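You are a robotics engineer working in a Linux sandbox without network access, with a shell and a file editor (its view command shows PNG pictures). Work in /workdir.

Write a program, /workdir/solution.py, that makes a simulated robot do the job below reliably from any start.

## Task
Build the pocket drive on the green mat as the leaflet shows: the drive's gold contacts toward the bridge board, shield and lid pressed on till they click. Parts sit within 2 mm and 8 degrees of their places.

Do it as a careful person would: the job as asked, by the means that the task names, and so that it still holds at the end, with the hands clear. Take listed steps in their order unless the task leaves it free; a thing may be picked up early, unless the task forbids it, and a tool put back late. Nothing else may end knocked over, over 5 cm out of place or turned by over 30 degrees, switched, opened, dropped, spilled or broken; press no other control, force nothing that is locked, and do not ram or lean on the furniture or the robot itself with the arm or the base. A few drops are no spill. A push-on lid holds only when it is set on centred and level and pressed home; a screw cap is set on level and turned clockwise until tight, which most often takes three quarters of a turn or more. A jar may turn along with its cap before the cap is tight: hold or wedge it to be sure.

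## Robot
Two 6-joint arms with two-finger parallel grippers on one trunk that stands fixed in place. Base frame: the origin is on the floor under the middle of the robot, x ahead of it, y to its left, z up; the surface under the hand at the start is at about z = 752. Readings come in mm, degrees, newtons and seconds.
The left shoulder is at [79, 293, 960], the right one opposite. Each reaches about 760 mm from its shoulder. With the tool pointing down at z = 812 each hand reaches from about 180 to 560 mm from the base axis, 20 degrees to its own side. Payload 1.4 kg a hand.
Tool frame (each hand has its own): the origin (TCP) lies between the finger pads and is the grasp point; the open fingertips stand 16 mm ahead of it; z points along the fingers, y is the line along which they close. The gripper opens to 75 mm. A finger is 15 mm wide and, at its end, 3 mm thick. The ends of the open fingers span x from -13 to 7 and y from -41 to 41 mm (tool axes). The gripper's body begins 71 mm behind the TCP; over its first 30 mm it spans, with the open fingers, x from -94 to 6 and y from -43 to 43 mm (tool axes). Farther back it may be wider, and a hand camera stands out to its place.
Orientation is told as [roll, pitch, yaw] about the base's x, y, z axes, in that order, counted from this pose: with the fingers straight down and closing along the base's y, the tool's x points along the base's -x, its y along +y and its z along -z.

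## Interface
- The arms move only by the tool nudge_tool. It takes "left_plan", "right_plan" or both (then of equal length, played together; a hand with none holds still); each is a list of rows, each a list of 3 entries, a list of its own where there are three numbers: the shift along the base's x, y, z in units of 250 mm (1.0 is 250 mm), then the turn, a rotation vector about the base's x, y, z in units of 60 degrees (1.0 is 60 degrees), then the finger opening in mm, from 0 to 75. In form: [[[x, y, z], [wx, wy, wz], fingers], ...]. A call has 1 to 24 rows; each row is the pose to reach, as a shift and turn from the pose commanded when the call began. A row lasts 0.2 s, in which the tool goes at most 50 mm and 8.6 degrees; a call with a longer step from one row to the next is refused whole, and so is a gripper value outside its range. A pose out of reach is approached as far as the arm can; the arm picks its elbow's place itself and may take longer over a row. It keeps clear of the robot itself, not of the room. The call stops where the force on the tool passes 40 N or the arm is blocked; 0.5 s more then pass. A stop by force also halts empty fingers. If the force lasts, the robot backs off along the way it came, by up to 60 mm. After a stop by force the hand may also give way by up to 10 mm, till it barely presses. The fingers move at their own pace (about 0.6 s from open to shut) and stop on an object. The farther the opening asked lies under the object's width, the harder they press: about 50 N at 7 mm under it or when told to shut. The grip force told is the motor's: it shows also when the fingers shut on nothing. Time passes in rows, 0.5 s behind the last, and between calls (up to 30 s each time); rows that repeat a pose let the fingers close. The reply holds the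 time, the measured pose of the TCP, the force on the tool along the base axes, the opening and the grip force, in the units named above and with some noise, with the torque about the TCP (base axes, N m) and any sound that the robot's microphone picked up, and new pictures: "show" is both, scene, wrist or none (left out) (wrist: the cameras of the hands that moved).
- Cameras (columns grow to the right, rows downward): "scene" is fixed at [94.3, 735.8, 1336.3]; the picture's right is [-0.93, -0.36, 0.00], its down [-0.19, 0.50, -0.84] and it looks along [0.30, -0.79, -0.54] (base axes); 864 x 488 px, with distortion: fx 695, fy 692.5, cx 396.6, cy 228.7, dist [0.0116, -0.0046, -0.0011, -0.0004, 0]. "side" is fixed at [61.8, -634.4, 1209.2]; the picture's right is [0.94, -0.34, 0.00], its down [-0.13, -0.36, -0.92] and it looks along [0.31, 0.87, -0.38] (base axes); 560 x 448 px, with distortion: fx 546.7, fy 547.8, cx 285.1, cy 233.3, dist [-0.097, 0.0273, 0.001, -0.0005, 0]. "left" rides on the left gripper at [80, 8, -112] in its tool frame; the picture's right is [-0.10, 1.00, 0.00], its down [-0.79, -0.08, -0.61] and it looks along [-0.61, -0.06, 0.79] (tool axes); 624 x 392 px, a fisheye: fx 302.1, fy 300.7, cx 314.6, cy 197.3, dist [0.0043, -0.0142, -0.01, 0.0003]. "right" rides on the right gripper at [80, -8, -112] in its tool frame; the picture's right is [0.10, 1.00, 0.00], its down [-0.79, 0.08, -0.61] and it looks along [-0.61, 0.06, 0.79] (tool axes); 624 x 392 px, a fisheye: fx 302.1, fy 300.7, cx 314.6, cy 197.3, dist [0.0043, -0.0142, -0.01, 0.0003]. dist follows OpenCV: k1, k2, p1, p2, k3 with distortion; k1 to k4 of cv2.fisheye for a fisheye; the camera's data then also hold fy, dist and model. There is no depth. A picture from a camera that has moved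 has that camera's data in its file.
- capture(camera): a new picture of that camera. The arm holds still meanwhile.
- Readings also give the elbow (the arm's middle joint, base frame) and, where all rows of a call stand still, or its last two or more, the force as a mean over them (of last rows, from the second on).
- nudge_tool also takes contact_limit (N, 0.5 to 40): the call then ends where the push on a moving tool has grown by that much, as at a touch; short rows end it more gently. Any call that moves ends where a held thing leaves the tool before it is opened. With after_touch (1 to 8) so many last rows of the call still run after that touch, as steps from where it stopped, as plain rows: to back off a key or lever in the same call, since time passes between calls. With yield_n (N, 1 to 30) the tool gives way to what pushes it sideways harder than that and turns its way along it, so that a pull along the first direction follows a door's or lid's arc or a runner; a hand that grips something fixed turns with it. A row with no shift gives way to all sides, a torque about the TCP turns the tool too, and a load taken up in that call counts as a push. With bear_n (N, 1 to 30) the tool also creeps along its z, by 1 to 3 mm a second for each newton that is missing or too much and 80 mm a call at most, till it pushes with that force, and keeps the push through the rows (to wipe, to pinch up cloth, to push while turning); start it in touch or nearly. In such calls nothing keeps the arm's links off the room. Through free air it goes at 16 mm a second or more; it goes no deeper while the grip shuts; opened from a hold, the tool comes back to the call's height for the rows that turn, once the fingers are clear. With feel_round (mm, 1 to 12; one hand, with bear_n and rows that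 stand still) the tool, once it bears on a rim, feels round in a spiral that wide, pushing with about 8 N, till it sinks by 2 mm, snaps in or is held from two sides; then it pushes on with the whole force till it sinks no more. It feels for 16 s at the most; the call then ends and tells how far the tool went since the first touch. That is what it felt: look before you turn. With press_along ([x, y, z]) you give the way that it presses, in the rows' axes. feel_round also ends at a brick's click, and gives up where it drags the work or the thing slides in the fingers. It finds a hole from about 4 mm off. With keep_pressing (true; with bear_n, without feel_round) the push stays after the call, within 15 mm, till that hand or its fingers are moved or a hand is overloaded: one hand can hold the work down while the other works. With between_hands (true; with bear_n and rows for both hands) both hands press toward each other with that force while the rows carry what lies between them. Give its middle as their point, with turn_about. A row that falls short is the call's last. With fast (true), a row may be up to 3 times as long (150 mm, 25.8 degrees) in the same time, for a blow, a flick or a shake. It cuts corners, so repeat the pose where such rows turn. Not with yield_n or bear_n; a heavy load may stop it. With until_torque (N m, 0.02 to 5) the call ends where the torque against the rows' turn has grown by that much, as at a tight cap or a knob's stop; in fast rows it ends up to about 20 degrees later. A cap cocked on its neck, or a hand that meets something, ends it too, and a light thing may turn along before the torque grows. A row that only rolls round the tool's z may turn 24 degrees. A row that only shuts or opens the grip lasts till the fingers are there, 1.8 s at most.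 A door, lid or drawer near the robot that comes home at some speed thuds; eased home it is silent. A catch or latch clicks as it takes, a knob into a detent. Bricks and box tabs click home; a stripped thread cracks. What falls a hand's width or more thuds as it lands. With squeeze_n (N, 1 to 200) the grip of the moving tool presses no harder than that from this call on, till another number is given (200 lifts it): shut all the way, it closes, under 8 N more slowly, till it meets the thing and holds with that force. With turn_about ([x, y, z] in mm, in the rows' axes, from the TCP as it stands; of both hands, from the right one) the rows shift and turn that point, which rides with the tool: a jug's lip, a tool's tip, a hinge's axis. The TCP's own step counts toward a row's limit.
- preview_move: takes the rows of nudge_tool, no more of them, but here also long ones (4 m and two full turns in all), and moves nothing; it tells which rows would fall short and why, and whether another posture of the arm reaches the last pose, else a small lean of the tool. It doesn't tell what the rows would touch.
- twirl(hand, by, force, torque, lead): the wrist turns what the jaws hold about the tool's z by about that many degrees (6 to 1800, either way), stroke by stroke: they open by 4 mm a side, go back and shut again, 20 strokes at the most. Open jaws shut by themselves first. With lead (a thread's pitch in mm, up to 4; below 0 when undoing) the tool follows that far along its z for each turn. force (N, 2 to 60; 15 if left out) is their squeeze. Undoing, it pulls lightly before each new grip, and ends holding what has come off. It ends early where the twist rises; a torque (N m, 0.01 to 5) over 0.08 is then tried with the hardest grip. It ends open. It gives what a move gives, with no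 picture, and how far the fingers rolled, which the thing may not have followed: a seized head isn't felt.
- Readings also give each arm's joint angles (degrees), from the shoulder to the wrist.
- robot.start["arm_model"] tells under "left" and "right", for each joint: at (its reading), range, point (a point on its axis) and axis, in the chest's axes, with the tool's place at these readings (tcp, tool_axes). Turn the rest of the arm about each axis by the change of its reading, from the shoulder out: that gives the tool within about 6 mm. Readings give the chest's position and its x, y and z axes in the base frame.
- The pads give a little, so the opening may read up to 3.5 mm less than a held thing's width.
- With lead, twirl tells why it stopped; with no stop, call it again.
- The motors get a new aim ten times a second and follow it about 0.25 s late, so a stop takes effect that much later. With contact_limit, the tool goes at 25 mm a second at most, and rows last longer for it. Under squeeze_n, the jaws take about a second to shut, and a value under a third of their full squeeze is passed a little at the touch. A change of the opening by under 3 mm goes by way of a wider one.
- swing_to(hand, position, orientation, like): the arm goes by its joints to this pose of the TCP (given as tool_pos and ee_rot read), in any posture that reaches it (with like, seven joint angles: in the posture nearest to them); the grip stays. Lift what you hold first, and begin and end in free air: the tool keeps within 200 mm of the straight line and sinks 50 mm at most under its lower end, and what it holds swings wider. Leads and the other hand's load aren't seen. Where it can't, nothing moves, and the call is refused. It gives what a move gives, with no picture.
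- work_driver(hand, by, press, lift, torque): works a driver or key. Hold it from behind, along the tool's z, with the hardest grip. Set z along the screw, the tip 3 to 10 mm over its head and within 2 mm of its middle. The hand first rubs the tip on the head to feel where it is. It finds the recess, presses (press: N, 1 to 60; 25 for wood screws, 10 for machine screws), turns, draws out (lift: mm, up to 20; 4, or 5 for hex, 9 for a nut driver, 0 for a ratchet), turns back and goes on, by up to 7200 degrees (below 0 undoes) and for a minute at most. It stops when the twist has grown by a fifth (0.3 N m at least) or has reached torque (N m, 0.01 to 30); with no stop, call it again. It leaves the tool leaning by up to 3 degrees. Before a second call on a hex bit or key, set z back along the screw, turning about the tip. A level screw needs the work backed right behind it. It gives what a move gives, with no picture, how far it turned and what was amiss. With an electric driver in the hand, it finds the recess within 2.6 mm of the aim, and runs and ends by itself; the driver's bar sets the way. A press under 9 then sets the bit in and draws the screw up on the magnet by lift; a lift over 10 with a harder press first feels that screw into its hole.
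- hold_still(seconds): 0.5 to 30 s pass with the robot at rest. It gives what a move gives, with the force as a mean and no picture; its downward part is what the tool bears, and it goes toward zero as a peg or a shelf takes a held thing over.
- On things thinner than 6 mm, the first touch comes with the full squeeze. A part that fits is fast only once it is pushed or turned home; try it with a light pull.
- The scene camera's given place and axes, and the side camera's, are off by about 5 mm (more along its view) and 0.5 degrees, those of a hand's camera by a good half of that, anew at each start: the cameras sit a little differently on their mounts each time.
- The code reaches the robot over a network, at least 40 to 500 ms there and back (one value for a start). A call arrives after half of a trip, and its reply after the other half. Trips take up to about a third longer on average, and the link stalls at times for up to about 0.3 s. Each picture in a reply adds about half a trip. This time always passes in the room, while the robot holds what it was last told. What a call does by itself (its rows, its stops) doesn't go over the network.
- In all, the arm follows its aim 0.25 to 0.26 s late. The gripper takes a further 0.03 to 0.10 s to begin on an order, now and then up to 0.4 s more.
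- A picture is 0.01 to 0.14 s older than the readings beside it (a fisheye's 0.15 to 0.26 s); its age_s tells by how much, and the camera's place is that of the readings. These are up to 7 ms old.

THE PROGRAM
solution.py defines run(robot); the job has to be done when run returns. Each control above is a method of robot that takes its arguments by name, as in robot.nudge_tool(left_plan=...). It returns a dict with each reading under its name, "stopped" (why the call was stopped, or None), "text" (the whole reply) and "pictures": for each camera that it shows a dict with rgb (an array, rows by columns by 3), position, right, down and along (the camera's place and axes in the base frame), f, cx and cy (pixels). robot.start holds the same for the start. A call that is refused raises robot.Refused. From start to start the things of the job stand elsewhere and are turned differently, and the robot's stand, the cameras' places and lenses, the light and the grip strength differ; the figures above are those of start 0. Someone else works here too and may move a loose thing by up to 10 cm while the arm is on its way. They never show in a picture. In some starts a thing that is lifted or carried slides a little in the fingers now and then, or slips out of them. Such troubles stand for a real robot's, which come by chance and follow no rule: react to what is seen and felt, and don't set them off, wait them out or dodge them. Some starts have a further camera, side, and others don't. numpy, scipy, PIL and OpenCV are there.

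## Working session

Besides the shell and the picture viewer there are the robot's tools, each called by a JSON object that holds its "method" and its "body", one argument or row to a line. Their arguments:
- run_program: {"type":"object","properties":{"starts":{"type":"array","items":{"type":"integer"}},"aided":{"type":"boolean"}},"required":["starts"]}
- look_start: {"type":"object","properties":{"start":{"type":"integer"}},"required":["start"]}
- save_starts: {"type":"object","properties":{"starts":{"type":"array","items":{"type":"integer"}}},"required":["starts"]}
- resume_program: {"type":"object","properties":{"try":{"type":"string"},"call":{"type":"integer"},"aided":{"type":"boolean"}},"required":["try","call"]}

Start 0 reads:
clock: 0.0
left_tool_pos: [348.9, 184.8, 965.1]
left_ee_rot: [-0.3, 0.0, -0.3]
left_force: [-0.8, 0.3, -0.6]
left_torque: [0.0, -0.02, -0.01]
left_gripper_width: 75.1
left_grip_force: 0.0
left_joint angles: [19.0, 17.5, 0.0, 87.6, 74.7, 89.7, 18.7]
left_elbow: [154.6, 265.6, 1212.4]
right_tool_pos: [311.3, -117.3, 965.7]
right_ee_rot: [0.2, 0.3, 0.3]
right_force: [-0.1, 0.1, 0.6]
right_torque: [-0.04, 0.02, 0.01]
right_gripper_width: 75.1
right_grip_force: 0.1
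right_joint angles: [31.6, 16.7, 0.0, 88.6, 74.8, 89.7, 31.3]
right_elbow: [141.2, -251.4, 1213.4]
chest position: [0.0, -0.0, 960.0]
chest axes: [[1.0, 0.0, 0.0], [0.0, 1.0, 0.0], [0.0, 0.0, 1.0]]
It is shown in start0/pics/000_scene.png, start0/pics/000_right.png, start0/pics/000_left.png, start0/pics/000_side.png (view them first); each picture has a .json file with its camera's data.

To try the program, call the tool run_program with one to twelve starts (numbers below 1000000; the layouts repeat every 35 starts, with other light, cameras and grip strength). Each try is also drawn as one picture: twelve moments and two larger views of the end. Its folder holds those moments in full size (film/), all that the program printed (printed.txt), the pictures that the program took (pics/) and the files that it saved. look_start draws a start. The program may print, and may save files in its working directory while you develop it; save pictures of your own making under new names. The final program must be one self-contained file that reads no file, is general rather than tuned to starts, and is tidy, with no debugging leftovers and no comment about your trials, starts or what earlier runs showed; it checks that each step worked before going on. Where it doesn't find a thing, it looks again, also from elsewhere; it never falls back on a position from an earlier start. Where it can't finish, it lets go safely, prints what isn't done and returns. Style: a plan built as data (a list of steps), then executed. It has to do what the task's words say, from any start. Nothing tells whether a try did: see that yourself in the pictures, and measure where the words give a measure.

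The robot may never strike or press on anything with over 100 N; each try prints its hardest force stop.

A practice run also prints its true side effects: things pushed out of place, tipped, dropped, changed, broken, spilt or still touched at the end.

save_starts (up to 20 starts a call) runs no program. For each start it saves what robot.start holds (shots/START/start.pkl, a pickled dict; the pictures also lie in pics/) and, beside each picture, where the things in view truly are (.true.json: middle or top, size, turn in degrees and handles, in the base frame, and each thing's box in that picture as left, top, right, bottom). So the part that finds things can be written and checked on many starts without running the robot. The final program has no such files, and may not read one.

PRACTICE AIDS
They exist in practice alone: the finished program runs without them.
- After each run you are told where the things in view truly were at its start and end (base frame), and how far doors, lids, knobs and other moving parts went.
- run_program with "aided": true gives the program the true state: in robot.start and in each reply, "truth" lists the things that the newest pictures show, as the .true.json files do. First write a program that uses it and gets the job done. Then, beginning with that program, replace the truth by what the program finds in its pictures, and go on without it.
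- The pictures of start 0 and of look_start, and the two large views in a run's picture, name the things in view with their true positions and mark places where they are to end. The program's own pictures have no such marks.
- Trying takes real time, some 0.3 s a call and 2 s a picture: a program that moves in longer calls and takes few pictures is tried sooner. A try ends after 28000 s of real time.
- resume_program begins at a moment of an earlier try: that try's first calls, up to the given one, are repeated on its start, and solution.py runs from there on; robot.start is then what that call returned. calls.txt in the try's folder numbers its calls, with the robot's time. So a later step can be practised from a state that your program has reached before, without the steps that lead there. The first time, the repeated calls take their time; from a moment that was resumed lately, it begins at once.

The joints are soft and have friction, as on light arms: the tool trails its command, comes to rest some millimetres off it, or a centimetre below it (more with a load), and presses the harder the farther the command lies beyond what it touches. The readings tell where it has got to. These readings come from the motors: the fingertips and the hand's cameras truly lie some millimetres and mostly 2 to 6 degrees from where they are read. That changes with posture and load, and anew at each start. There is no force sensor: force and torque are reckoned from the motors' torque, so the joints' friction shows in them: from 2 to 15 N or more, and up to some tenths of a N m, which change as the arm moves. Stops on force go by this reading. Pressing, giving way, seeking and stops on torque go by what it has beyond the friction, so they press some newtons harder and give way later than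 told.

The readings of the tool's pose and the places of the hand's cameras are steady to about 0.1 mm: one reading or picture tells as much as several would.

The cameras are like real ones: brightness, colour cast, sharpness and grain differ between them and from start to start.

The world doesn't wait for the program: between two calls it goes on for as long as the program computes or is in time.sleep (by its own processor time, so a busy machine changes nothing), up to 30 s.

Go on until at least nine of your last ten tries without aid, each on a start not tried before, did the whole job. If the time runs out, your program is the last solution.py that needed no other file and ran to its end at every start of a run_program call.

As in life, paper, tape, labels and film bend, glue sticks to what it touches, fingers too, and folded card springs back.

```bash
cd /workdir; ls -laR . | head -60; nproc; free -g; python3 -c "import numpy, scipy, cv2, PIL; print(numpy.__version__, scipy.__version__, cv2.__version__, PIL.__version__)"
```

```text
.:
total 16
drwxr-xr-x  4 agent agent 4096 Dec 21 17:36 .
drwxr-xr-x 22 root  root  4096 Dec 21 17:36 ..
drwxr-xr-x  2 agent agent 4096 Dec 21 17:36 pics
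drwxr-xr-x  3 agent agent 4096 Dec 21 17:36 start0

./pics:
total 8
drwxr-xr-x 2 agent agent 4096 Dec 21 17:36 .
drwxr-xr-x 4 agent agent 4096 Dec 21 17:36 ..

./start0:
total 12
drwxr-xr-x 3 agent agent 4096 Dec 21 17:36 .
drwxr-xr-x 4 agent agent 4096 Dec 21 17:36 ..
drwxr-xr-x 2 agent agent 4096 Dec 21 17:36 pics

./start0/pics:
total 1668
drwxr-xr-x 2 agent agent   4096 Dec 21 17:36 .
drwxr-xr-x 3 agent agent   4096 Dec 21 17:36 ..
-rw-r--r-- 1 agent agent    273 Jan  1  1970 000_left.json
-rw-r--r-- 1 agent agent 354271 Jan  1  1970 000_left.png
-rw-r--r-- 1 agent agent    270 Jan  1  1970 000_right.json
-rw-r--r-- 1 agent agent 373760 Jan  1  1970 000_right.png
-rw-r--r-- 1 agent agent    274 Jan  1  1970 000_scene.json
-rw-r--r-- 1 agent agent 580986 Jan  1  1970 000_scene.png
-rw-r--r-- 1 agent agent    273 Jan  1  1970 000_side.json
-rw-r--r-- 1 agent agent 366043 Jan  1  1970 000_side.png
2
               total        used        free      shared  buff/cache   available
Mem:               3           0           3           0           0           3
Swap:              0           0           0
2.3.5 1.16.1 4.12.0 12.3.0
```

View /workdir/start0/pics/000_scene.png

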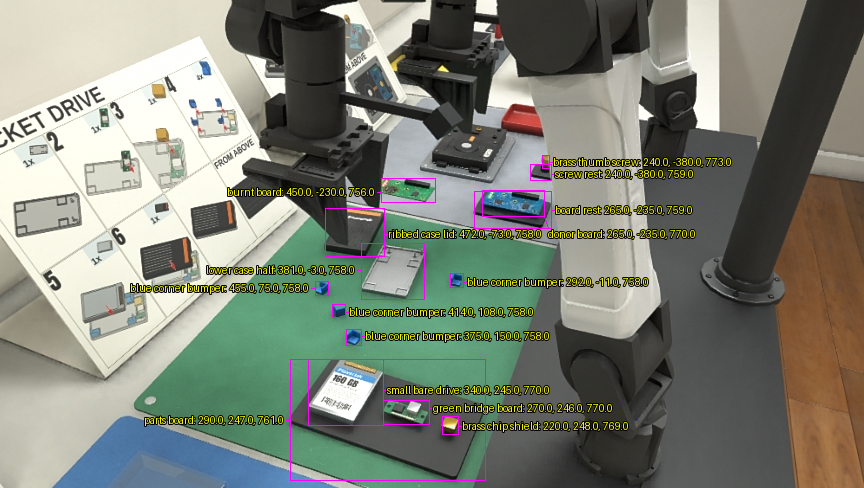

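View /workdir/start0/pics/000_right.png

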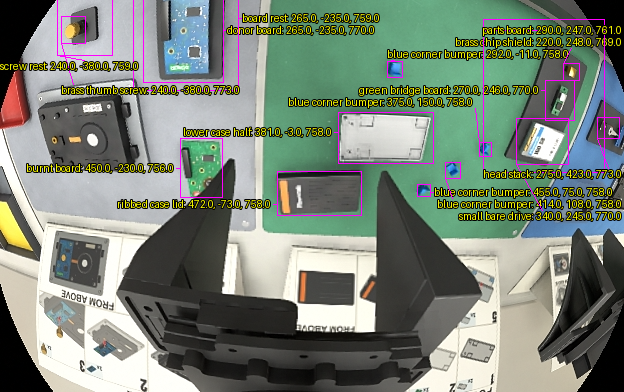

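View /workdir/start0/pics/000_left.png

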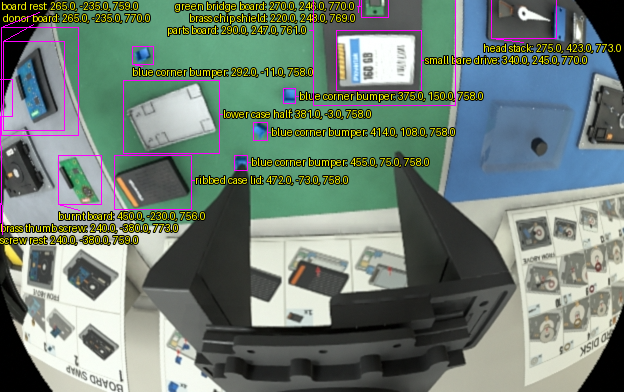

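View /workdir/start0/pics/000_side.png

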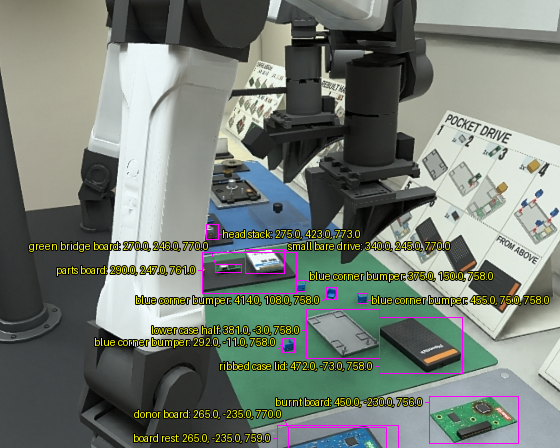

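{"method": "save_starts", "body": {
  "starts": [0,1,2,3,4,5,6,7,8,9,10,11,12,13,14,15,16,17,18,19]
}}

```text
shots/0: start.pkl, pics/000_scene.true.json, pics/000_right.true.json, pics/000_left.true.json, pics/000_side.true.json
shots/1: start.pkl, pics/000_scene.true.json, pics/000_right.true.json, pics/000_left.true.json, pics/000_side.true.json
shots/2: start.pkl, pics/000_scene.true.json, pics/000_right.true.json, pics/000_left.true.json, pics/000_side.true.json
shots/3: start.pkl, pics/000_scene.true.json, pics/000_right.true.json, pics/000_left.true.json, pics/000_side.true.json
shots/4: start.pkl, pics/000_scene.true.json, pics/000_right.true.json, pics/000_left.true.json, pics/000_side.true.json
shots/5: start.pkl, pics/000_scene.true.json, pics/000_right.true.json, pics/000_left.true.json, pics/000_side.true.json
shots/6: start.pkl, pics/000_scene.true.json, pics/000_right.true.json, pics/000_left.true.json, pics/000_side.true.json
shots/7: start.pkl, pics/000_scene.true.json, pics/000_right.true.json, pics/000_left.true.json, pics/000_side.true.json
shots/8: start.pkl, pics/000_scene.true.json, pics/000_right.true.json, pics/000_left.true.json, pics/000_side.true.json
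shots/9: start.pkl, pics/000_scene.true.json, pics/000_right.true.json, pics/000_left.true.json, pics/000_side.true.json
shots/10: start.pkl, pics/000_scene.true.json, pics/000_right.true.json, pics/000_left.true.json, pics/000_side.true.json
shots/11: start.pkl, pics/000_scene.true.json, pics/000_right.true.json, pics/000_left.true.json, pics/000_side.true.json
shots/12: start.pkl, pics/000_scene.true.json, pics/000_right.true.json, pics/000_left.true.json, pics/000_side.true.json
shots/13: start.pkl, pics/000_scene.true.json, pics/000_right.true.json, pics/000_left.true.json, pics/000_side.true.json
shots/14: start.pkl, pics/000_scene.true.json, pics/000_right.true.json, pics/000_left.true.json, pics/000_side.true.json
shots/15: start.pkl, pics/000_scene.true.json, pics/000_right.true.json, pics/000_left.true.json, pics/000_side.true.json
shots/16: start.pkl, pics/000_scene.true.json, pics/000_right.true.json, pics/000_left.true.json, pics/000_side.true.json
shots/17: start.pkl, pics/000_scene.true.json, pics/000_right.true.json, pics/000_left.true.json, pics/000_side.true.json
shots/18: start.pkl, pics/000_scene.true.json, pics/000_right.true.json, pics/000_left.true.json, pics/000_side.true.json
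shots/19: start.pkl, pics/000_scene.true.json, pics/000_right.true.json, pics/000_left.true.json, pics/000_side.true.json
```

```bash
cd /workdir; cat start0/pics/*.json; ls -R shots | head -40
```

```text
{"position": [268.7, 194.7, 1077.3], "right": [0.1031, 0.9946, -0.0033], "down": [0.7858, -0.0793, 0.6133], "along": [0.6098, -0.0658, -0.7899], "f": 302.1, "cx": 314.6, "cy": 197.3, "fy": 300.7, "dist": [0.0043, -0.0142, -0.01, 0.0003], "model": "fisheye", "age_s": 0.202}{"position": [232.4, -125.4, 1078.0], "right": [-0.1014, 0.9949, 0.0052], "down": [0.79, 0.0773, 0.6083], "along": [0.6048, 0.0658, -0.7937], "f": 302.1, "cx": 314.6, "cy": 197.3, "fy": 300.7, "dist": [0.0043, -0.0142, -0.01, 0.0003], "model": "fisheye", "age_s": 0.206}{"position": [94.3, 735.8, 1336.3], "right": [-0.9345, -0.356, 0.0], "down": [-0.1919, 0.5037, -0.8423], "along": [0.2998, -0.7871, -0.539], "f": 695.0, "cx": 396.6, "cy": 228.7, "fy": 692.5, "dist": [0.0116, -0.0046, -0.0011, -0.0004, 0], "model": "radial", "age_s": 0.031}{"position": [61.8, -634.4, 1209.2], "right": [0.9402, -0.3405, 0.0], "down": [-0.1307, -0.3608, -0.9234], "along": [0.3144, 0.8683, -0.3838], "f": 546.7, "cx": 285.1, "cy": 233.3, "fy": 547.8, "dist": [-0.097, 0.0273, 0.001, -0.0005, 0], "model": "radial", "age_s": 0.051}shots:
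0
1
10
11
12
13
14
15
16
17
18
19
2
3
4
5
6
7
8
9

shots/0:
pics
start.pkl

shots/0/pics:
000_left.json
000_left.png
000_left.true.json
000_right.json
000_right.png
000_right.true.json
000_scene.json
000_scene.png
000_scene.true.json
000_side.json
000_side.png
000_side.true.json
```

```bash
cd /workdir; cat shots/0/pics/000_scene.true.json; echo; python3 -c "
import pickle
s=pickle.load(open('shots/0/start.pkl','rb'))
for k,v in s.items():
    if k=='pictures':
        for c,p in v.items(): print(c,{a:(b if a!='rgb' else b.shape) for a,b in p.items()})
    else: print(k,':',v)
"
```

```text
{"time_s": 0.0, "things": [{"name": "lower case half", "centre": [381.0, -3.0, 758.0], "size": [110.0, 64.0, 12.0], "yaw": -84.0, "tilt": 0, "foot_top_z": [752.0, 764.0], "box": [361, 243, 424, 299]}, {"name": "blue corner bumper", "centre": [455.0, 75.0, 758.0], "size": [13.0, 13.0, 12.0], "yaw": 170.0, "tilt": 0, "foot_top_z": [752.0, 764.0], "box": [315, 281, 328, 295]}, {"name": "blue corner bumper", "centre": [414.0, 108.0, 758.0], "size": [13.0, 13.0, 12.0], "yaw": 45.0, "tilt": 0, "foot_top_z": [752.0, 764.0], "box": [332, 304, 345, 317]}, {"name": "blue corner bumper", "centre": [375.0, 150.0, 758.0], "size": [13.0, 13.0, 12.0], "yaw": -99.0, "tilt": 0, "foot_top_z": [752.0, 764.0], "box": [346, 329, 361, 345]}, {"name": "blue corner bumper", "centre": [292.0, -11.0, 758.0], "size": [13.0, 13.0, 12.0], "yaw": -88.0, "tilt": 0, "foot_top_z": [752.0, 764.0], "box": [450, 273, 463, 287]}, {"name": "green bridge board", "centre": [270.0, 246.0, 770.0], "size": [19.0, 46.0, 9.0], "yaw": -91.0, "tilt": 0, "foot_top_z": [766.0, 775.0], "box": [383, 400, 429, 424]}, {"name": "small bare drive", "centre": [340.0, 245.0, 770.0], "size": [78.0, 54.0, 8.0], "yaw": -91.0, "tilt": 0, "foot_top_z":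 [766.0, 774.0], "box": [308, 359, 383, 425]}, {"name": "brass chip shield", "centre": [220.0, 248.0, 769.0], "size": [14.0, 14.0, 7.0], "yaw": -91.0, "tilt": 0, "foot_top_z": [766.0, 772.0], "box": [442, 416, 458, 434]}, {"name": "ribbed case lid", "centre": [472.0, -73.0, 758.0], "size": [110.0, 64.0, 12.0], "yaw": -83.0, "tilt": 0, "foot_top_z": [752.0, 764.0], "box": [325, 208, 384, 256]}, {"name": "parts board", "centre": [290.0, 247.0, 761.0], "size": [104.0, 190.0, 19.0], "yaw": -91.0, "tilt": 0, "foot_top_z": [752.0, 771.0], "box": [290, 359, 485, 480]}, {"name": "donor board", "centre": [265.0, -235.0, 770.0], "size": [50.0, 92.0, 9.0], "yaw": -90.0, "tilt": 0, "foot_top_z": [766.0, 775.0], "box": [482, 190, 544, 216]}, {"name": "board rest", "centre": [265.0, -235.0, 759.0], "size": [76.0, 112.0, 14.0], "yaw": -90.0, "tilt": 0, "foot_top_z": [752.0, 766.0], "box": [474, 191, 551, 228]}, {"name": "burnt board", "centre": [450.0, -230.0, 756.0], "size": [50.0, 92.0, 9.0], "yaw": -90.0, "tilt": 0, "foot_top_z": [752.0, 761.0], "box": [381, 178, 435, 202]}, {"name": "head stack", "centre": [275.0, 423.0, 773.0], "size": [74.0, 23.0, 14.0], "yaw": -90.0, "tilt": 0, "foot_top_z": [766.0, 780.0]}, {"name": "brass thumb screw", "centre": [240.0, -380.0, 773.0], "size": [18.0, 18.0, 24.0], "yaw": -90.0, "tilt": 0, "foot_top_z": [761.0, 785.0], "box": [542, 155, 549, 168]}, {"name": "screw rest", "centre": [240.0, -380.0, 759.0], "size": [44.0, 44.0, 14.0], "yaw": -90.0, "tilt": 0, "foot_top_z": [752.0, 766.0], "box": [530, 164, 551, 180]}]}
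stopped : None
text : clock: 0.0
left_tool_pos: [348.9, 184.8, 965.1]
left_ee_rot: [-0.3, 0.0, -0.3]
left_force: [-0.8, 0.3, -0.6]
left_torque: [0.0, -0.02, -0.01]
left_gripper_width: 75.1
left_grip_force: 0.0
left_joint angles: [19.0, 17.5, 0.0, 87.6, 74.7, 89.7, 18.7]
left_elbow: [154.6, 265.6, 1212.4]
right_tool_pos: [311.3, -117.3, 965.7]
right_ee_rot: [0.2, 0.3, 0.3]
right_force: [-0.1, 0.1, 0.6]
right_torque: [-0.04, 0.02, 0.01]
right_gripper_width: 75.1
right_grip_force: 0.1
right_joint angles: [31.6, 16.7, 0.0, 88.6, 74.8, 89.7, 31.3]
right_elbow: [141.2, -251.4, 1213.4]
chest position: [0.0, -0.0, 960.0]
chest axes: [[1.0, 0.0, 0.0], [0.0, 1.0, 0.0], [0.0, 0.0, 1.0]]
clock : 0.0
left_tool_pos : [348.9, 184.8, 965.1]
left_ee_rot : [-0.3, 0.0, -0.3]
left_force : [-0.8, 0.3, -0.6]
left_torque : [0.0, -0.02, -0.01]
left_gripper_width : 75.1
left_grip_force : 0.0
left_joint angles : [19.0, 17.5, 0.0, 87.6, 74.7, 89.7, 18.7]
left_elbow : [154.6, 265.6, 1212.4]
right_tool_pos : [311.3, -117.3, 965.7]
right_ee_rot : [0.2, 0.3, 0.3]
right_force : [-0.1, 0.1, 0.6]
right_torque : [-0.04, 0.02, 0.01]
right_gripper_width : 75.1
right_grip_force : 0.1
right_joint angles : [31.6, 16.7, 0.0, 88.6, 74.8, 89.7, 31.3]
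right_elbow : [141.2, -251.4, 1213.4]
chest position : [0.0, -0.0, 960.0]
chest axes : [[1.0, 0.0, 0.0], [0.0, 1.0, 0.0], [0.0, 0.0, 1.0]]
scene {'position': array([  94.3,  735.8, 1336.3]), 'right': array([-0.9345, -0.356 ,  0.    ]), 'down': array([-0.1919,  0.5037, -0.8423]), 'along': array([ 0.2998, -0.7871, -0.539 ]), 'f': 695.0, 'cx': 396.6, 'cy': 228.7, 'fy': 692.5, 'dist': array([ 0.0116, -0.0046, -0.0011, -0.0004,  0.    ]), 'model': 'radial', 'age_s': 0.031, 'rgb': (488, 864, 3)}
right {'position': array([ 232.4, -125.4, 1078. ]), 'right': array([-0.1014,  0.9949,  0.0052]), 'down': array([0.79  , 0.0773, 0.6083]), 'along': array([ 0.6048,  0.0658, -0.7937]), 'f': 302.1, 'cx': 314.6, 'cy': 197.3, 'fy': 300.7, 'dist': array([ 0.0043, -0.0142, -0.01  ,  0.0003]), 'model': 'fisheye', 'age_s': 0.206, 'rgb': (392, 624, 3)}
left {'position': array([ 268.7,  194.7, 1077.3]), 'right': array([ 0.1031,  0.9946, -0.0033]), 'down': array([ 0.7858, -0.0793,  0.6133]), 'along': array([ 0.6098, -0.0658, -0.7899]), 'f': 302.1, 'cx': 314.6, 'cy': 197.3, 'fy': 300.7, 'dist': array([ 0.0043, -0.0142, -0.01  ,  0.0003]), 'model': 'fisheye', 'age_s': 0.202, 'rgb': (392, 624, 3)}
side {'position': array([  61.8, -634.4, 1209.2]), 'right': array([ 0.9402, -0.3405,  0.    ]), 'down': array([-0.1307, -0.3608, -0.9234]), 'along': array([ 0.3144,  0.8683, -0.3838]), 'f': 546.7, 'cx': 285.1, 'cy': 233.3, 'fy': 547.8, 'dist': array([-0.097 ,  0.0273,  0.001 , -0.0005,  0.    ]), 'model': 'radial', 'age_s': 0.051, 'rgb': (448, 560, 3)}
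arm_model : {'left': {'at': [18.99, 17.53, 0.0, 87.64, 74.7, 89.74, 18.71], 'range': [[-148.0, 173.0], [-88.0, 118.0], [0.0, 0.0], [2.0, 175.0], [-88.0, 88.0], [2.0, 178.0], [-118.0, 118.0]], 'point': [[60.0, 300.0, -40.9], [78.9, 293.5, 0.0], [78.9, 293.5, 0.0], [154.1, 267.6, 251.7], [392.5, 185.5, 245.5], [430.0, 172.6, 171.6], [392.7, 185.3, 136.2]], 'axis': [[0.0, 0.0, -1.0], [0.3255, 0.9456, 0.0], [0.0, 0.0, 0.0], [0.3255, 0.9456, 0.0], [0.3255, 0.9456, 0.0], [0.9456, -0.3255, 0.0022], [-0.0006, 0.005, 1.0]], 'slides': [False, False, False, False, False, False, False], 'tcp': [348.8, 184.9, 5.2], 'tool_axes': [[-1.0, 0.0049, -0.0007], [0.0049, 1.0, -0.005], [0.0006, -0.005, -1.0]]}, 'right': {'at': [31.61, 16.75, 0.0, 88.62, 74.83, 89.67, 31.35], 'range': [[-148.0, 173.0], [-88.0, 118.0], [0.0, 0.0], [2.0, 175.0], [-88.0, 88.0], [2.0, 178.0], [-118.0, 118.0]], 'point': [[60.0, -300.0, -40.9], [77.0, -289.5, 0.0], [77.0, -289.5, 0.0], [141.8, -249.6, 252.8], [356.5, -117.5, 245.7], [390.0, -96.9, 171.6], [356.1, -117.5, 136.4]], 'axis': [[0.0, 0.0, 1.0], [-0.5242, 0.8516, 0.0], [0.0, 0.0, 0.0], [-0.5242, 0.8516, 0.0], [-0.5242, 0.8516, 0.0], [-0.8516, -0.5242, 0.0035], [-0.006, 0.0031, -1.0]], 'slides': [False, False, False, False, False, False, False], 'tcp': [311.3, -117.3, 5.7], 'tool_axes': [[-1.0, -0.0046, 0.0059], [-0.0046, 1.0, 0.0031], [-0.006, 0.0031, -1.0]]}}
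```

{"method": "save_starts", "body": {
  "starts": [20,21,22,23,24,25,26,27,28,29,30,31,32,33,34]
}}

```text
shots/20: start.pkl, pics/000_scene.true.json, pics/000_right.true.json, pics/000_left.true.json, pics/000_side.true.json
shots/21: start.pkl, pics/000_scene.true.json, pics/000_right.true.json, pics/000_left.true.json, pics/000_side.true.json
shots/22: start.pkl, pics/000_scene.true.json, pics/000_right.true.json, pics/000_left.true.json, pics/000_side.true.json
shots/23: start.pkl, pics/000_scene.true.json, pics/000_right.true.json, pics/000_left.true.json, pics/000_side.true.json
shots/24: start.pkl, pics/000_scene.true.json, pics/000_right.true.json, pics/000_left.true.json, pics/000_side.true.json
shots/25: start.pkl, pics/000_scene.true.json, pics/000_right.true.json, pics/000_left.true.json, pics/000_side.true.json
shots/26: start.pkl, pics/000_scene.true.json, pics/000_right.true.json, pics/000_left.true.json, pics/000_side.true.json
shots/27: start.pkl, pics/000_scene.true.json, pics/000_right.true.json, pics/000_left.true.json, pics/000_side.true.json
shots/28: start.pkl, pics/000_scene.true.json, pics/000_right.true.json, pics/000_left.true.json, pics/000_side.true.json
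shots/29: start.pkl, pics/000_scene.true.json, pics/000_right.true.json, pics/000_left.true.json, pics/000_side.true.json
shots/30: start.pkl, pics/000_scene.true.json, pics/000_right.true.json, pics/000_left.true.json, pics/000_side.true.json
shots/31: start.pkl, pics/000_scene.true.json, pics/000_right.true.json, pics/000_left.true.json, pics/000_side.true.json
shots/32: start.pkl, pics/000_scene.true.json, pics/000_right.true.json, pics/000_left.true.json, pics/000_side.true.json
shots/33: start.pkl, pics/000_scene.true.json, pics/000_right.true.json, pics/000_left.true.json, pics/000_side.true.json
shots/34: start.pkl, pics/000_scene.true.json, pics/000_right.true.json, pics/000_left.true.json, pics/000_side.true.json
```

```bash
cd /workdir; mkdir -p dev view; cat > dev/list.py <<'E'
import json,glob,pickle
for s in range(35):
    th={}
    for f in glob.glob(f'shots/{s}/pics/*.true.json'):
        for t in json.load(open(f))['things']:
            th[(t['name'],tuple(t['centre']))]=t
    st=pickle.load(open(f'shots/{s}/start.pkl','rb'))
    print(s,list(st['pictures']),st['left_tool_pos'],st['right_tool_pos'],st['chest position'])
    o=[]
    for n,sh in [('lower case half','case'),('ribbed case lid','lid'),('blue corner bumper','b'),('parts board','PB'),('small bare drive','drv'),('green bridge board','brd'),('brass chip shield','sh')]:
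        for (k,c),t in th.items():
            if k==n: o.append(f"{sh}({c[0]:.0f},{c[1]:.0f},{c[2]:.0f}|{t['yaw']:.0f}{'' if not t['tilt'] else ' T%d'%t['tilt']})")
    print('   ',' '.join(o))
    oth=set(k for k,c in th)-{'lower case half','ribbed case lid','blue corner bumper','parts board','small bare drive','green bridge board','brass chip shield'}
    if s<3: print(oth)
E
python3 dev/list.py
```

```text
0 ['scene', 'right', 'left', 'side'] [348.9, 184.8, 965.1] [311.3, -117.3, 965.7] [0.0, -0.0, 960.0]
    case(381,-3,758|-84) lid(472,-73,758|-83) b(455,75,758|170) b(414,108,758|45) b(375,150,758|-99) b(292,-11,758|-88) PB(290,247,761|-91) drv(340,245,770|-91) brd(270,246,770|-91) sh(220,248,769|-91)
{'board rest', 'screw rest', 'burnt board', 'head stack', 'donor board', 'brass thumb screw'}
1 ['scene', 'right', 'left', 'side'] [260.8, 80.6, 1010.6] [315.7, -237.3, 986.4] [-0.2, -0.0, 960.1]
    case(321,-99,758|82) lid(533,-113,758|-129) b(430,-102,758|-117) b(422,-173,758|75) b(440,-260,758|-41) b(506,-9,758|-105) PB(464,96,761|-93) PB(375,320,764|-90) drv(514,93,770|-93) brd(444,96,770|-93) sh(394,100,769|-93)
{'board rest', 'burnt board', 'head stack', 'donor board', 'brass thumb screw'}
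2 ['scene', 'right', 'left', 'side'] [311.0, 121.6, 999.8] [261.9, -76.9, 994.2] [0.0, 0.1, 960.1]
    case(325,-59,758|-136) lid(462,23,758|-101) b(313,45,758|-105) b(447,-88,758|-163) b(510,-70,758|24) b(228,50,758|174) PB(350,173,761|-79) PB(275,420,764|-90) drv(400,183,770|-79) brd(331,169,770|-79) sh(282,160,769|-79)
{'board rest', 'burnt board', 'head stack', 'donor board', 'blue magnet yoke'}
3 ['scene', 'right', 'left', 'side'] [293.7, 157.9, 1022.4] [262.9, -78.2, 987.7] [-0.0, -0.1, 960.0]
    case(520,31,758|-24) lid(304,-128,758|39) b(468,-73,758|-55) b(249,120,758|42) b(287,8,758|-145) b(402,21,758|122) PB(399,179,761|-77) PB(325,420,764|-90) drv(448,190,770|-77) brd(380,174,770|-77) sh(331,164,769|-77)
4 ['scene', 'right', 'left', 'side'] [315.9, 109.0, 965.5] [333.1, -211.7, 965.2] [0.2, 0.0, 960.1]
    case(600,-28,758|123) lid(541,-176,758|-102) b(365,-60,758|-146) b(468,-142,758|84) b(467,-99,758|-122) b(377,-131,758|-159) PB(484,172,761|-90) PB(425,370,764|-90) drv(534,172,770|-90) brd(464,171,770|-90) sh(414,171,769|-90)
5 ['scene', 'right', 'left', 'side'] [294.9, 158.7, 1014.2] [272.5, -442.9, 962.9] [0.1, -0.1, 960.0]
    case(537,-4,758|147) lid(426,-162,758|109) b(357,44,758|73) b(529,249,758|-59) b(556,-95,758|-84) b(419,30,758|-22) PB(491,143,761|-89) drv(541,144,770|-89) brd(471,142,770|-89) sh(421,141,769|-89)
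6 ['scene', 'right', 'left', 'side'] [325.0, 224.5, 1004.8] [267.9, -52.4, 965.1] [-0.1, 0.0, 959.9]
    case(487,-7,758|61) lid(361,-42,758|58) b(594,27,758|-85) b(320,60,758|-160) b(347,94,758|35) b(301,187,758|-20) PB(480,199,761|-91) PB(375,420,764|-90) drv(530,198,770|-91) brd(460,198,770|-91) sh(410,200,769|-91)
7 ['scene', 'right', 'left', 'side'] [254.5, 99.1, 1011.8] [322.5, -90.2, 964.8] [-0.1, -0.0, 960.1]
    case(472,-128,758|99) lid(342,-86,758|47) b(447,24,758|-99) b(209,173,758|138) b(266,103,758|68) b(404,79,758|19) PB(385,185,761|-89) drv(435,186,770|-89) brd(365,184,770|-89) sh(315,183,769|-89)
8 ['scene', 'right', 'left', 'side'] [309.2, 125.6, 965.5] [308.6, -127.2, 965.1] [-0.2, -0.0, 959.9]
    case(381,95,758|-93) lid(601,-88,758|-70) b(517,-119,758|-127) b(485,-42,758|-162) b(503,-194,758|21) b(384,-29,758|-141) PB(425,320,764|-90) PB(538,67,761|-101) drv(587,57,770|-101) brd(519,70,770|-101) sh(470,81,769|-101)
9 ['scene', 'right', 'left', 'side'] [304.5, 140.2, 996.3] [344.4, -191.4, 965.3] [0.1, 0.0, 959.9]
    case(577,-9,758|-15) lid(582,-159,758|-117) b(614,70,758|-178) b(423,-48,758|81) b(343,65,758|127) b(346,-21,758|-118) PB(471,188,761|-89) drv(521,189,770|-89) brd(451,187,770|-89) sh(401,187,769|-89)
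10 ['scene', 'right', 'left', 'side'] [265.0, 64.8, 965.2] [276.5, -186.9, 1018.9] [-0.1, -0.0, 960.1]
    case(563,-23,758|74) lid(401,-132,758|-47) b(286,-142,758|82) b(504,-150,758|11) b(402,-226,758|-5) b(576,-170,758|136) PB(384,60,761|-81) PB(375,320,764|-90) drv(434,68,770|-81) brd(365,56,770|-81) sh(315,49,769|-81)
11 ['scene', 'right', 'left', 'side'] [320.2, 231.0, 965.0] [286.6, -420.5, 966.0] [0.0, 0.0, 959.8]
    case(591,109,758|96) lid(568,-46,758|-51) b(445,81,758|-73) b(367,46,758|-5) b(441,-47,758|15) b(409,111,758|-27) PB(456,255,761|-96) drv(505,250,770|-96) brd(436,256,770|-96) sh(386,262,769|-96)
12 ['scene', 'right', 'left', 'side'] [236.8, 487.7, 1020.6] [323.4, -82.5, 965.5] [0.1, 0.1, 960.0]
    case(423,-46,758|-150) lid(625,-63,758|-129) b(341,287,758|69) b(391,312,758|163) b(342,171,758|-42) b(626,45,758|-4) PB(425,470,764|-90) drv(537,212,770|-79) brd(468,198,770|-79) sh(419,190,769|-79)
13 ['scene', 'right', 'left', 'side'] [330.1, 218.6, 1001.4] [313.2, -115.7, 965.3] [-0.0, 0.1, 960.0]
    case(587,60,758|-73) lid(524,-97,758|-42) b(379,264,758|150) b(383,-53,758|-90) b(477,86,758|-71) b(318,82,758|96) PB(530,193,761|-91) PB(375,420,764|-90) drv(580,193,770|-91) brd(510,193,770|-91) sh(460,194,769|-91)
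14 ['scene', 'right', 'left', 'side'] [326.3, 226.8, 1012.2] [269.1, -53.9, 964.8] [-0.0, -0.0, 960.0]
    case(379,31,758|78) lid(492,33,758|-89) b(255,260,758|-110) b(293,92,758|39) b(426,-113,758|130) b(286,285,758|-14) PB(439,220,761|-96) PB(325,470,764|-90) drv(488,215,770|-96) brd(419,221,770|-96) sh(369,227,769|-96)
15 ['scene', 'right', 'left', 'side'] [339.5, 203.9, 965.1] [314.9, -114.6, 965.0] [0.0, 0.2, 960.0]
    case(487,14,758|104) lid(310,-32,758|-165) b(270,39,758|-175) b(367,-133,758|95) b(307,65,758|-120) b(255,85,758|145) PB(435,193,761|-90) PB(325,420,764|-90) drv(485,193,770|-90) brd(415,193,770|-90) sh(365,193,769|-90)
16 ['scene', 'right', 'left', 'side'] [282.9, 429.1, 964.4] [355.8, -257.2, 964.9] [-0.0, 0.1, 960.1]
    case(551,-83,758|-47) lid(423,-128,758|-86) b(439,-45,758|-137) b(351,-12,758|62) b(422,-232,758|-22) b(478,-230,758|-91) PB(375,320,764|-90) drv(571,88,770|-96) brd(501,94,770|-96) sh(452,100,769|-96)
17 ['scene', 'right', 'left', 'side'] [348.8, 187.3, 965.3] [301.2, -143.5, 1004.9] [-0.1, -0.1, 959.9]
    case(586,-15,758|100) lid(433,-111,758|-87) b(367,194,758|72) b(511,-73,758|24) b(431,187,758|-129) b(428,65,758|83) PB(425,370,764|-90) PB(558,133,761|-90) drv(608,132,770|-90) brd(538,132,770|-90) sh(488,133,769|-90)
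18 ['scene', 'right', 'left', 'side'] [247.1, 478.0, 964.6] [309.5, -125.3, 965.4] [-0.0, 0.1, 960.1]
    case(451,34,758|170) lid(418,-164,758|175) b(613,142,758|-67) b(299,144,758|4) b(582,-127,758|-65) b(545,28,758|-66) PB(375,370,764|-90) drv(535,143,770|-90) brd(465,142,770|-90) sh(415,143,769|-90)
19 ['scene', 'right', 'left', 'side'] [345.9, 192.4, 964.9] [315.6, -112.5, 965.3] [-0.1, 0.1, 959.9]
    case(386,-25,758|116) lid(555,-34,758|-106) b(673,206,758|-128) b(434,240,758|-102) b(349,66,758|-12) b(478,-63,758|146) PB(482,141,761|-77) PB(425,370,764|-90) drv(531,152,770|-77) brd(463,136,770|-77) sh(414,126,769|-77)
20 ['scene', 'right', 'left', 'side'] [274.5, 9.0, 965.1] [316.3, -364.4, 1016.6] [-0.1, 0.1, 960.0]
    case(240,-208,758|-108) lid(404,-249,758|-83) b(363,-152,758|4) b(483,-155,758|42) b(212,-92,758|-108) b(404,-154,758|101) PB(410,22,761|-79) PB(275,270,764|-90) drv(459,31,770|-79) brd(391,17,770|-79) sh(342,9,769|-79)
21 ['scene', 'right', 'left', 'side'] [230.8, 495.3, 964.6] [319.1, -102.9, 965.1] [0.0, -0.1, 960.0]
    case(615,129,758|86) lid(535,-120,758|45) b(462,-18,758|169) b(525,103,758|177) b(413,-38,758|-174) b(467,83,758|-170) PB(425,470,764|-90) drv(627,260,770|-94) brd(557,263,770|-94) sh(507,267,769|-94)
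22 ['scene', 'right', 'left', 'side'] [279.2, 430.9, 962.1] [330.4, -216.0, 1001.8] [0.1, -0.0, 960.0]
    case(603,-140,758|96) lid(435,-87,758|-155) b(541,-155,758|23) b(299,-92,758|164) b(549,103,758|81) b(569,-42,758|118) PB(375,370,764|-90) drv(428,84,770|-96) brd(359,91,770|-96) sh(309,97,769|-96)
23 ['scene', 'right', 'left', 'side'] [315.8, 109.2, 985.5] [277.3, -186.4, 1021.0] [0.0, 0.0, 960.0]
    case(426,-101,758|14) lid(383,-241,758|90) b(529,-203,758|-99) b(273,-132,758|-165) b(325,-55,758|-61) b(354,163,758|-22) PB(397,71,761|-85) PB(325,320,764|-90) drv(446,76,770|-85) brd(377,69,770|-85) sh(327,64,769|-85)
24 ['scene', 'right', 'left', 'side'] [281.8, 178.2, 1019.6] [263.5, -69.6, 1003.7] [0.0, 0.1, 960.1]
    case(355,-60,758|29) lid(488,71,758|172) b(290,116,758|139) b(514,176,758|-125) b(357,136,758|46) b(454,144,758|-124) PB(480,264,761|-90) PB(375,470,764|-90) drv(530,264,770|-90) brd(460,264,770|-90) sh(410,264,769|-90)
25 ['scene', 'right', 'left', 'side'] [291.1, 163.7, 1021.8] [316.8, -108.5, 965.0] [0.1, -0.1, 960.0]
    case(493,-20,758|-67) lid(535,-136,758|-174) b(395,-100,758|-15) b(378,240,758|116) b(343,31,758|-26) b(379,121,758|74) PB(532,200,761|-103) PB(375,420,764|-90) drv(581,189,770|-103) brd(513,204,770|-103) sh(464,216,769|-103)
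26 ['scene', 'right', 'left', 'side'] [301.3, 146.9, 965.0] [296.6, -153.2, 1000.0] [0.0, 0.0, 959.9]
    case(563,-3,758|29) lid(393,-176,758|159) b(340,-29,758|-3) b(352,4,758|117) b(329,85,758|-90) b(580,-89,758|-151) PB(471,198,761|-80) PB(375,420,764|-90) drv(521,206,770|-80) brd(452,194,770|-80) sh(402,186,769|-80)
27 ['scene', 'right', 'left', 'side'] [316.3, 108.1, 965.1] [321.4, -230.1, 964.9] [-0.0, 0.2, 959.8]
    case(396,23,758|78) lid(466,-245,758|105) b(540,-246,758|148) b(557,-207,758|-124) b(513,-118,758|117) b(457,-146,758|-115) PB(425,270,764|-90) PB(575,9,761|-61) drv(619,33,770|-61) brd(558,-2,770|-61) sh(514,-25,769|-61)
28 ['scene', 'right', 'left', 'side'] [285.3, 423.6, 961.9] [287.4, -168.8, 997.6] [0.1, 0.0, 960.0]
    case(331,-99,758|-99) lid(446,-184,758|54) b(302,6,758|178) b(516,-53,758|18) b(331,-204,758|58) b(455,-86,758|-167) PB(325,320,764|-90) drv(485,62,770|-107) brd(417,82,770|-107) sh(370,97,769|-107)
29 ['scene', 'right', 'left', 'side'] [301.8, 256.6, 964.6] [271.8, -27.8, 965.5] [0.2, 0.0, 960.0]
    case(440,114,758|124) lid(551,-65,758|-86) b(331,300,758|120) b(453,339,758|173) b(344,11,758|96) b(393,-64,758|111) PB(467,259,761|-91) PB(375,470,764|-90) drv(517,258,770|-91) brd(447,258,770|-91) sh(397,260,769|-91)
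30 ['scene', 'right', 'left', 'side'] [320.3, 93.9, 965.4] [252.2, -467.8, 1017.4] [-0.1, -0.0, 960.0]
    case(451,27,758|43) lid(307,-56,758|80) b(535,62,758|87) b(407,-166,758|125) b(422,-73,758|-117) b(442,-126,758|-45) PB(285,182,761|-82) drv(334,189,770|-82) brd(265,178,770|-82) sh(215,171,769|-82)
31 ['scene', 'right', 'left', 'side'] [302.7, 140.8, 965.4] [261.1, -78.3, 1015.3] [-0.1, 0.0, 960.1]
    case(272,-28,758|74) lid(445,-95,758|-46) b(313,115,758|-178) b(414,32,758|-96) b(262,61,758|-29) b(462,20,758|-113) PB(446,148,761|-78) PB(325,420,764|-90) drv(495,158,770|-78) brd(427,143,770|-78) sh(378,133,769|-78)
32 ['scene', 'right', 'left', 'side'] [314.7, 111.0, 965.3] [299.2, -147.7, 1020.8] [-0.0, -0.1, 960.0]
    case(466,57,758|179) lid(497,-115,758|-140) b(336,-46,758|-150) b(302,-113,758|-112) b(244,-58,758|-54) b(450,-25,758|67) PB(398,203,761|-87) PB(325,420,764|-90) drv(448,205,770|-87) brd(378,201,770|-87) sh(328,199,769|-87)
33 ['scene', 'right', 'left', 'side'] [273.7, 447.5, 963.8] [305.1, -135.0, 965.3] [-0.0, 0.0, 960.0]
    case(562,-48,758|23) lid(426,-187,758|61) b(519,-208,758|-136) b(349,-26,758|105) b(270,-196,758|-145) b(407,-22,758|107) PB(375,320,764|-90) drv(510,108,770|-94) brd(441,113,770|-94) sh(391,117,769|-94)
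34 ['scene', 'right', 'left', 'side'] [326.0, 224.9, 990.8] [269.4, -49.9, 964.8] [0.1, -0.1, 960.0]
    case(447,107,758|-173) lid(364,-27,758|39) b(231,146,758|-156) b(272,69,758|-135) b(338,129,758|-5) b(224,36,758|-140) PB(314,246,761|-89) PB(275,470,764|-90) drv(364,248,770|-89) brd(294,245,770|-89) sh(244,245,769|-89)
```

```bash
cd /workdir; cat > dev/sheet.py <<'E'
import sys,cv2,numpy as np
def sheet(files,cols,out,scale=1.0):
    ims=[cv2.imread(f) for f in files]
    h=max(i.shape[0] for i in ims); w=max(i.shape[1] for i in ims)
    rows=(len(ims)+cols-1)//cols
    S=np.zeros((rows*h,cols*w,3),np.uint8)
    for k,i in enumerate(ims):
        S[(k//cols)*h:(k//cols)*h+i.shape[0],(k%cols)*w:(k%cols)*w+i.shape[1]]=i
    if scale!=1: S=cv2.resize(S,None,fx=scale,fy=scale,interpolation=cv2.INTER_AREA if scale<1 else cv2.INTER_CUBIC)
    cv2.imwrite(out,S)
if __name__=='__main__':
    sheet(sys.argv[4:],int(sys.argv[2]),sys.argv[1],float(sys.argv[3]))
E
python3 dev/sheet.py view/s1.png 2 1 shots/{1,2,3,4,5,6}/pics/000_scene.png
python3 -c "
import cv2
i=cv2.imread('shots/0/pics/000_scene.png')[20:400,0:300]
cv2.imwrite('view/leaf.png',cv2.resize(i,None,fx=3.5,fy=3.5,interpolation=cv2.INTER_CUBIC))"
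```

```text
(no output)
```

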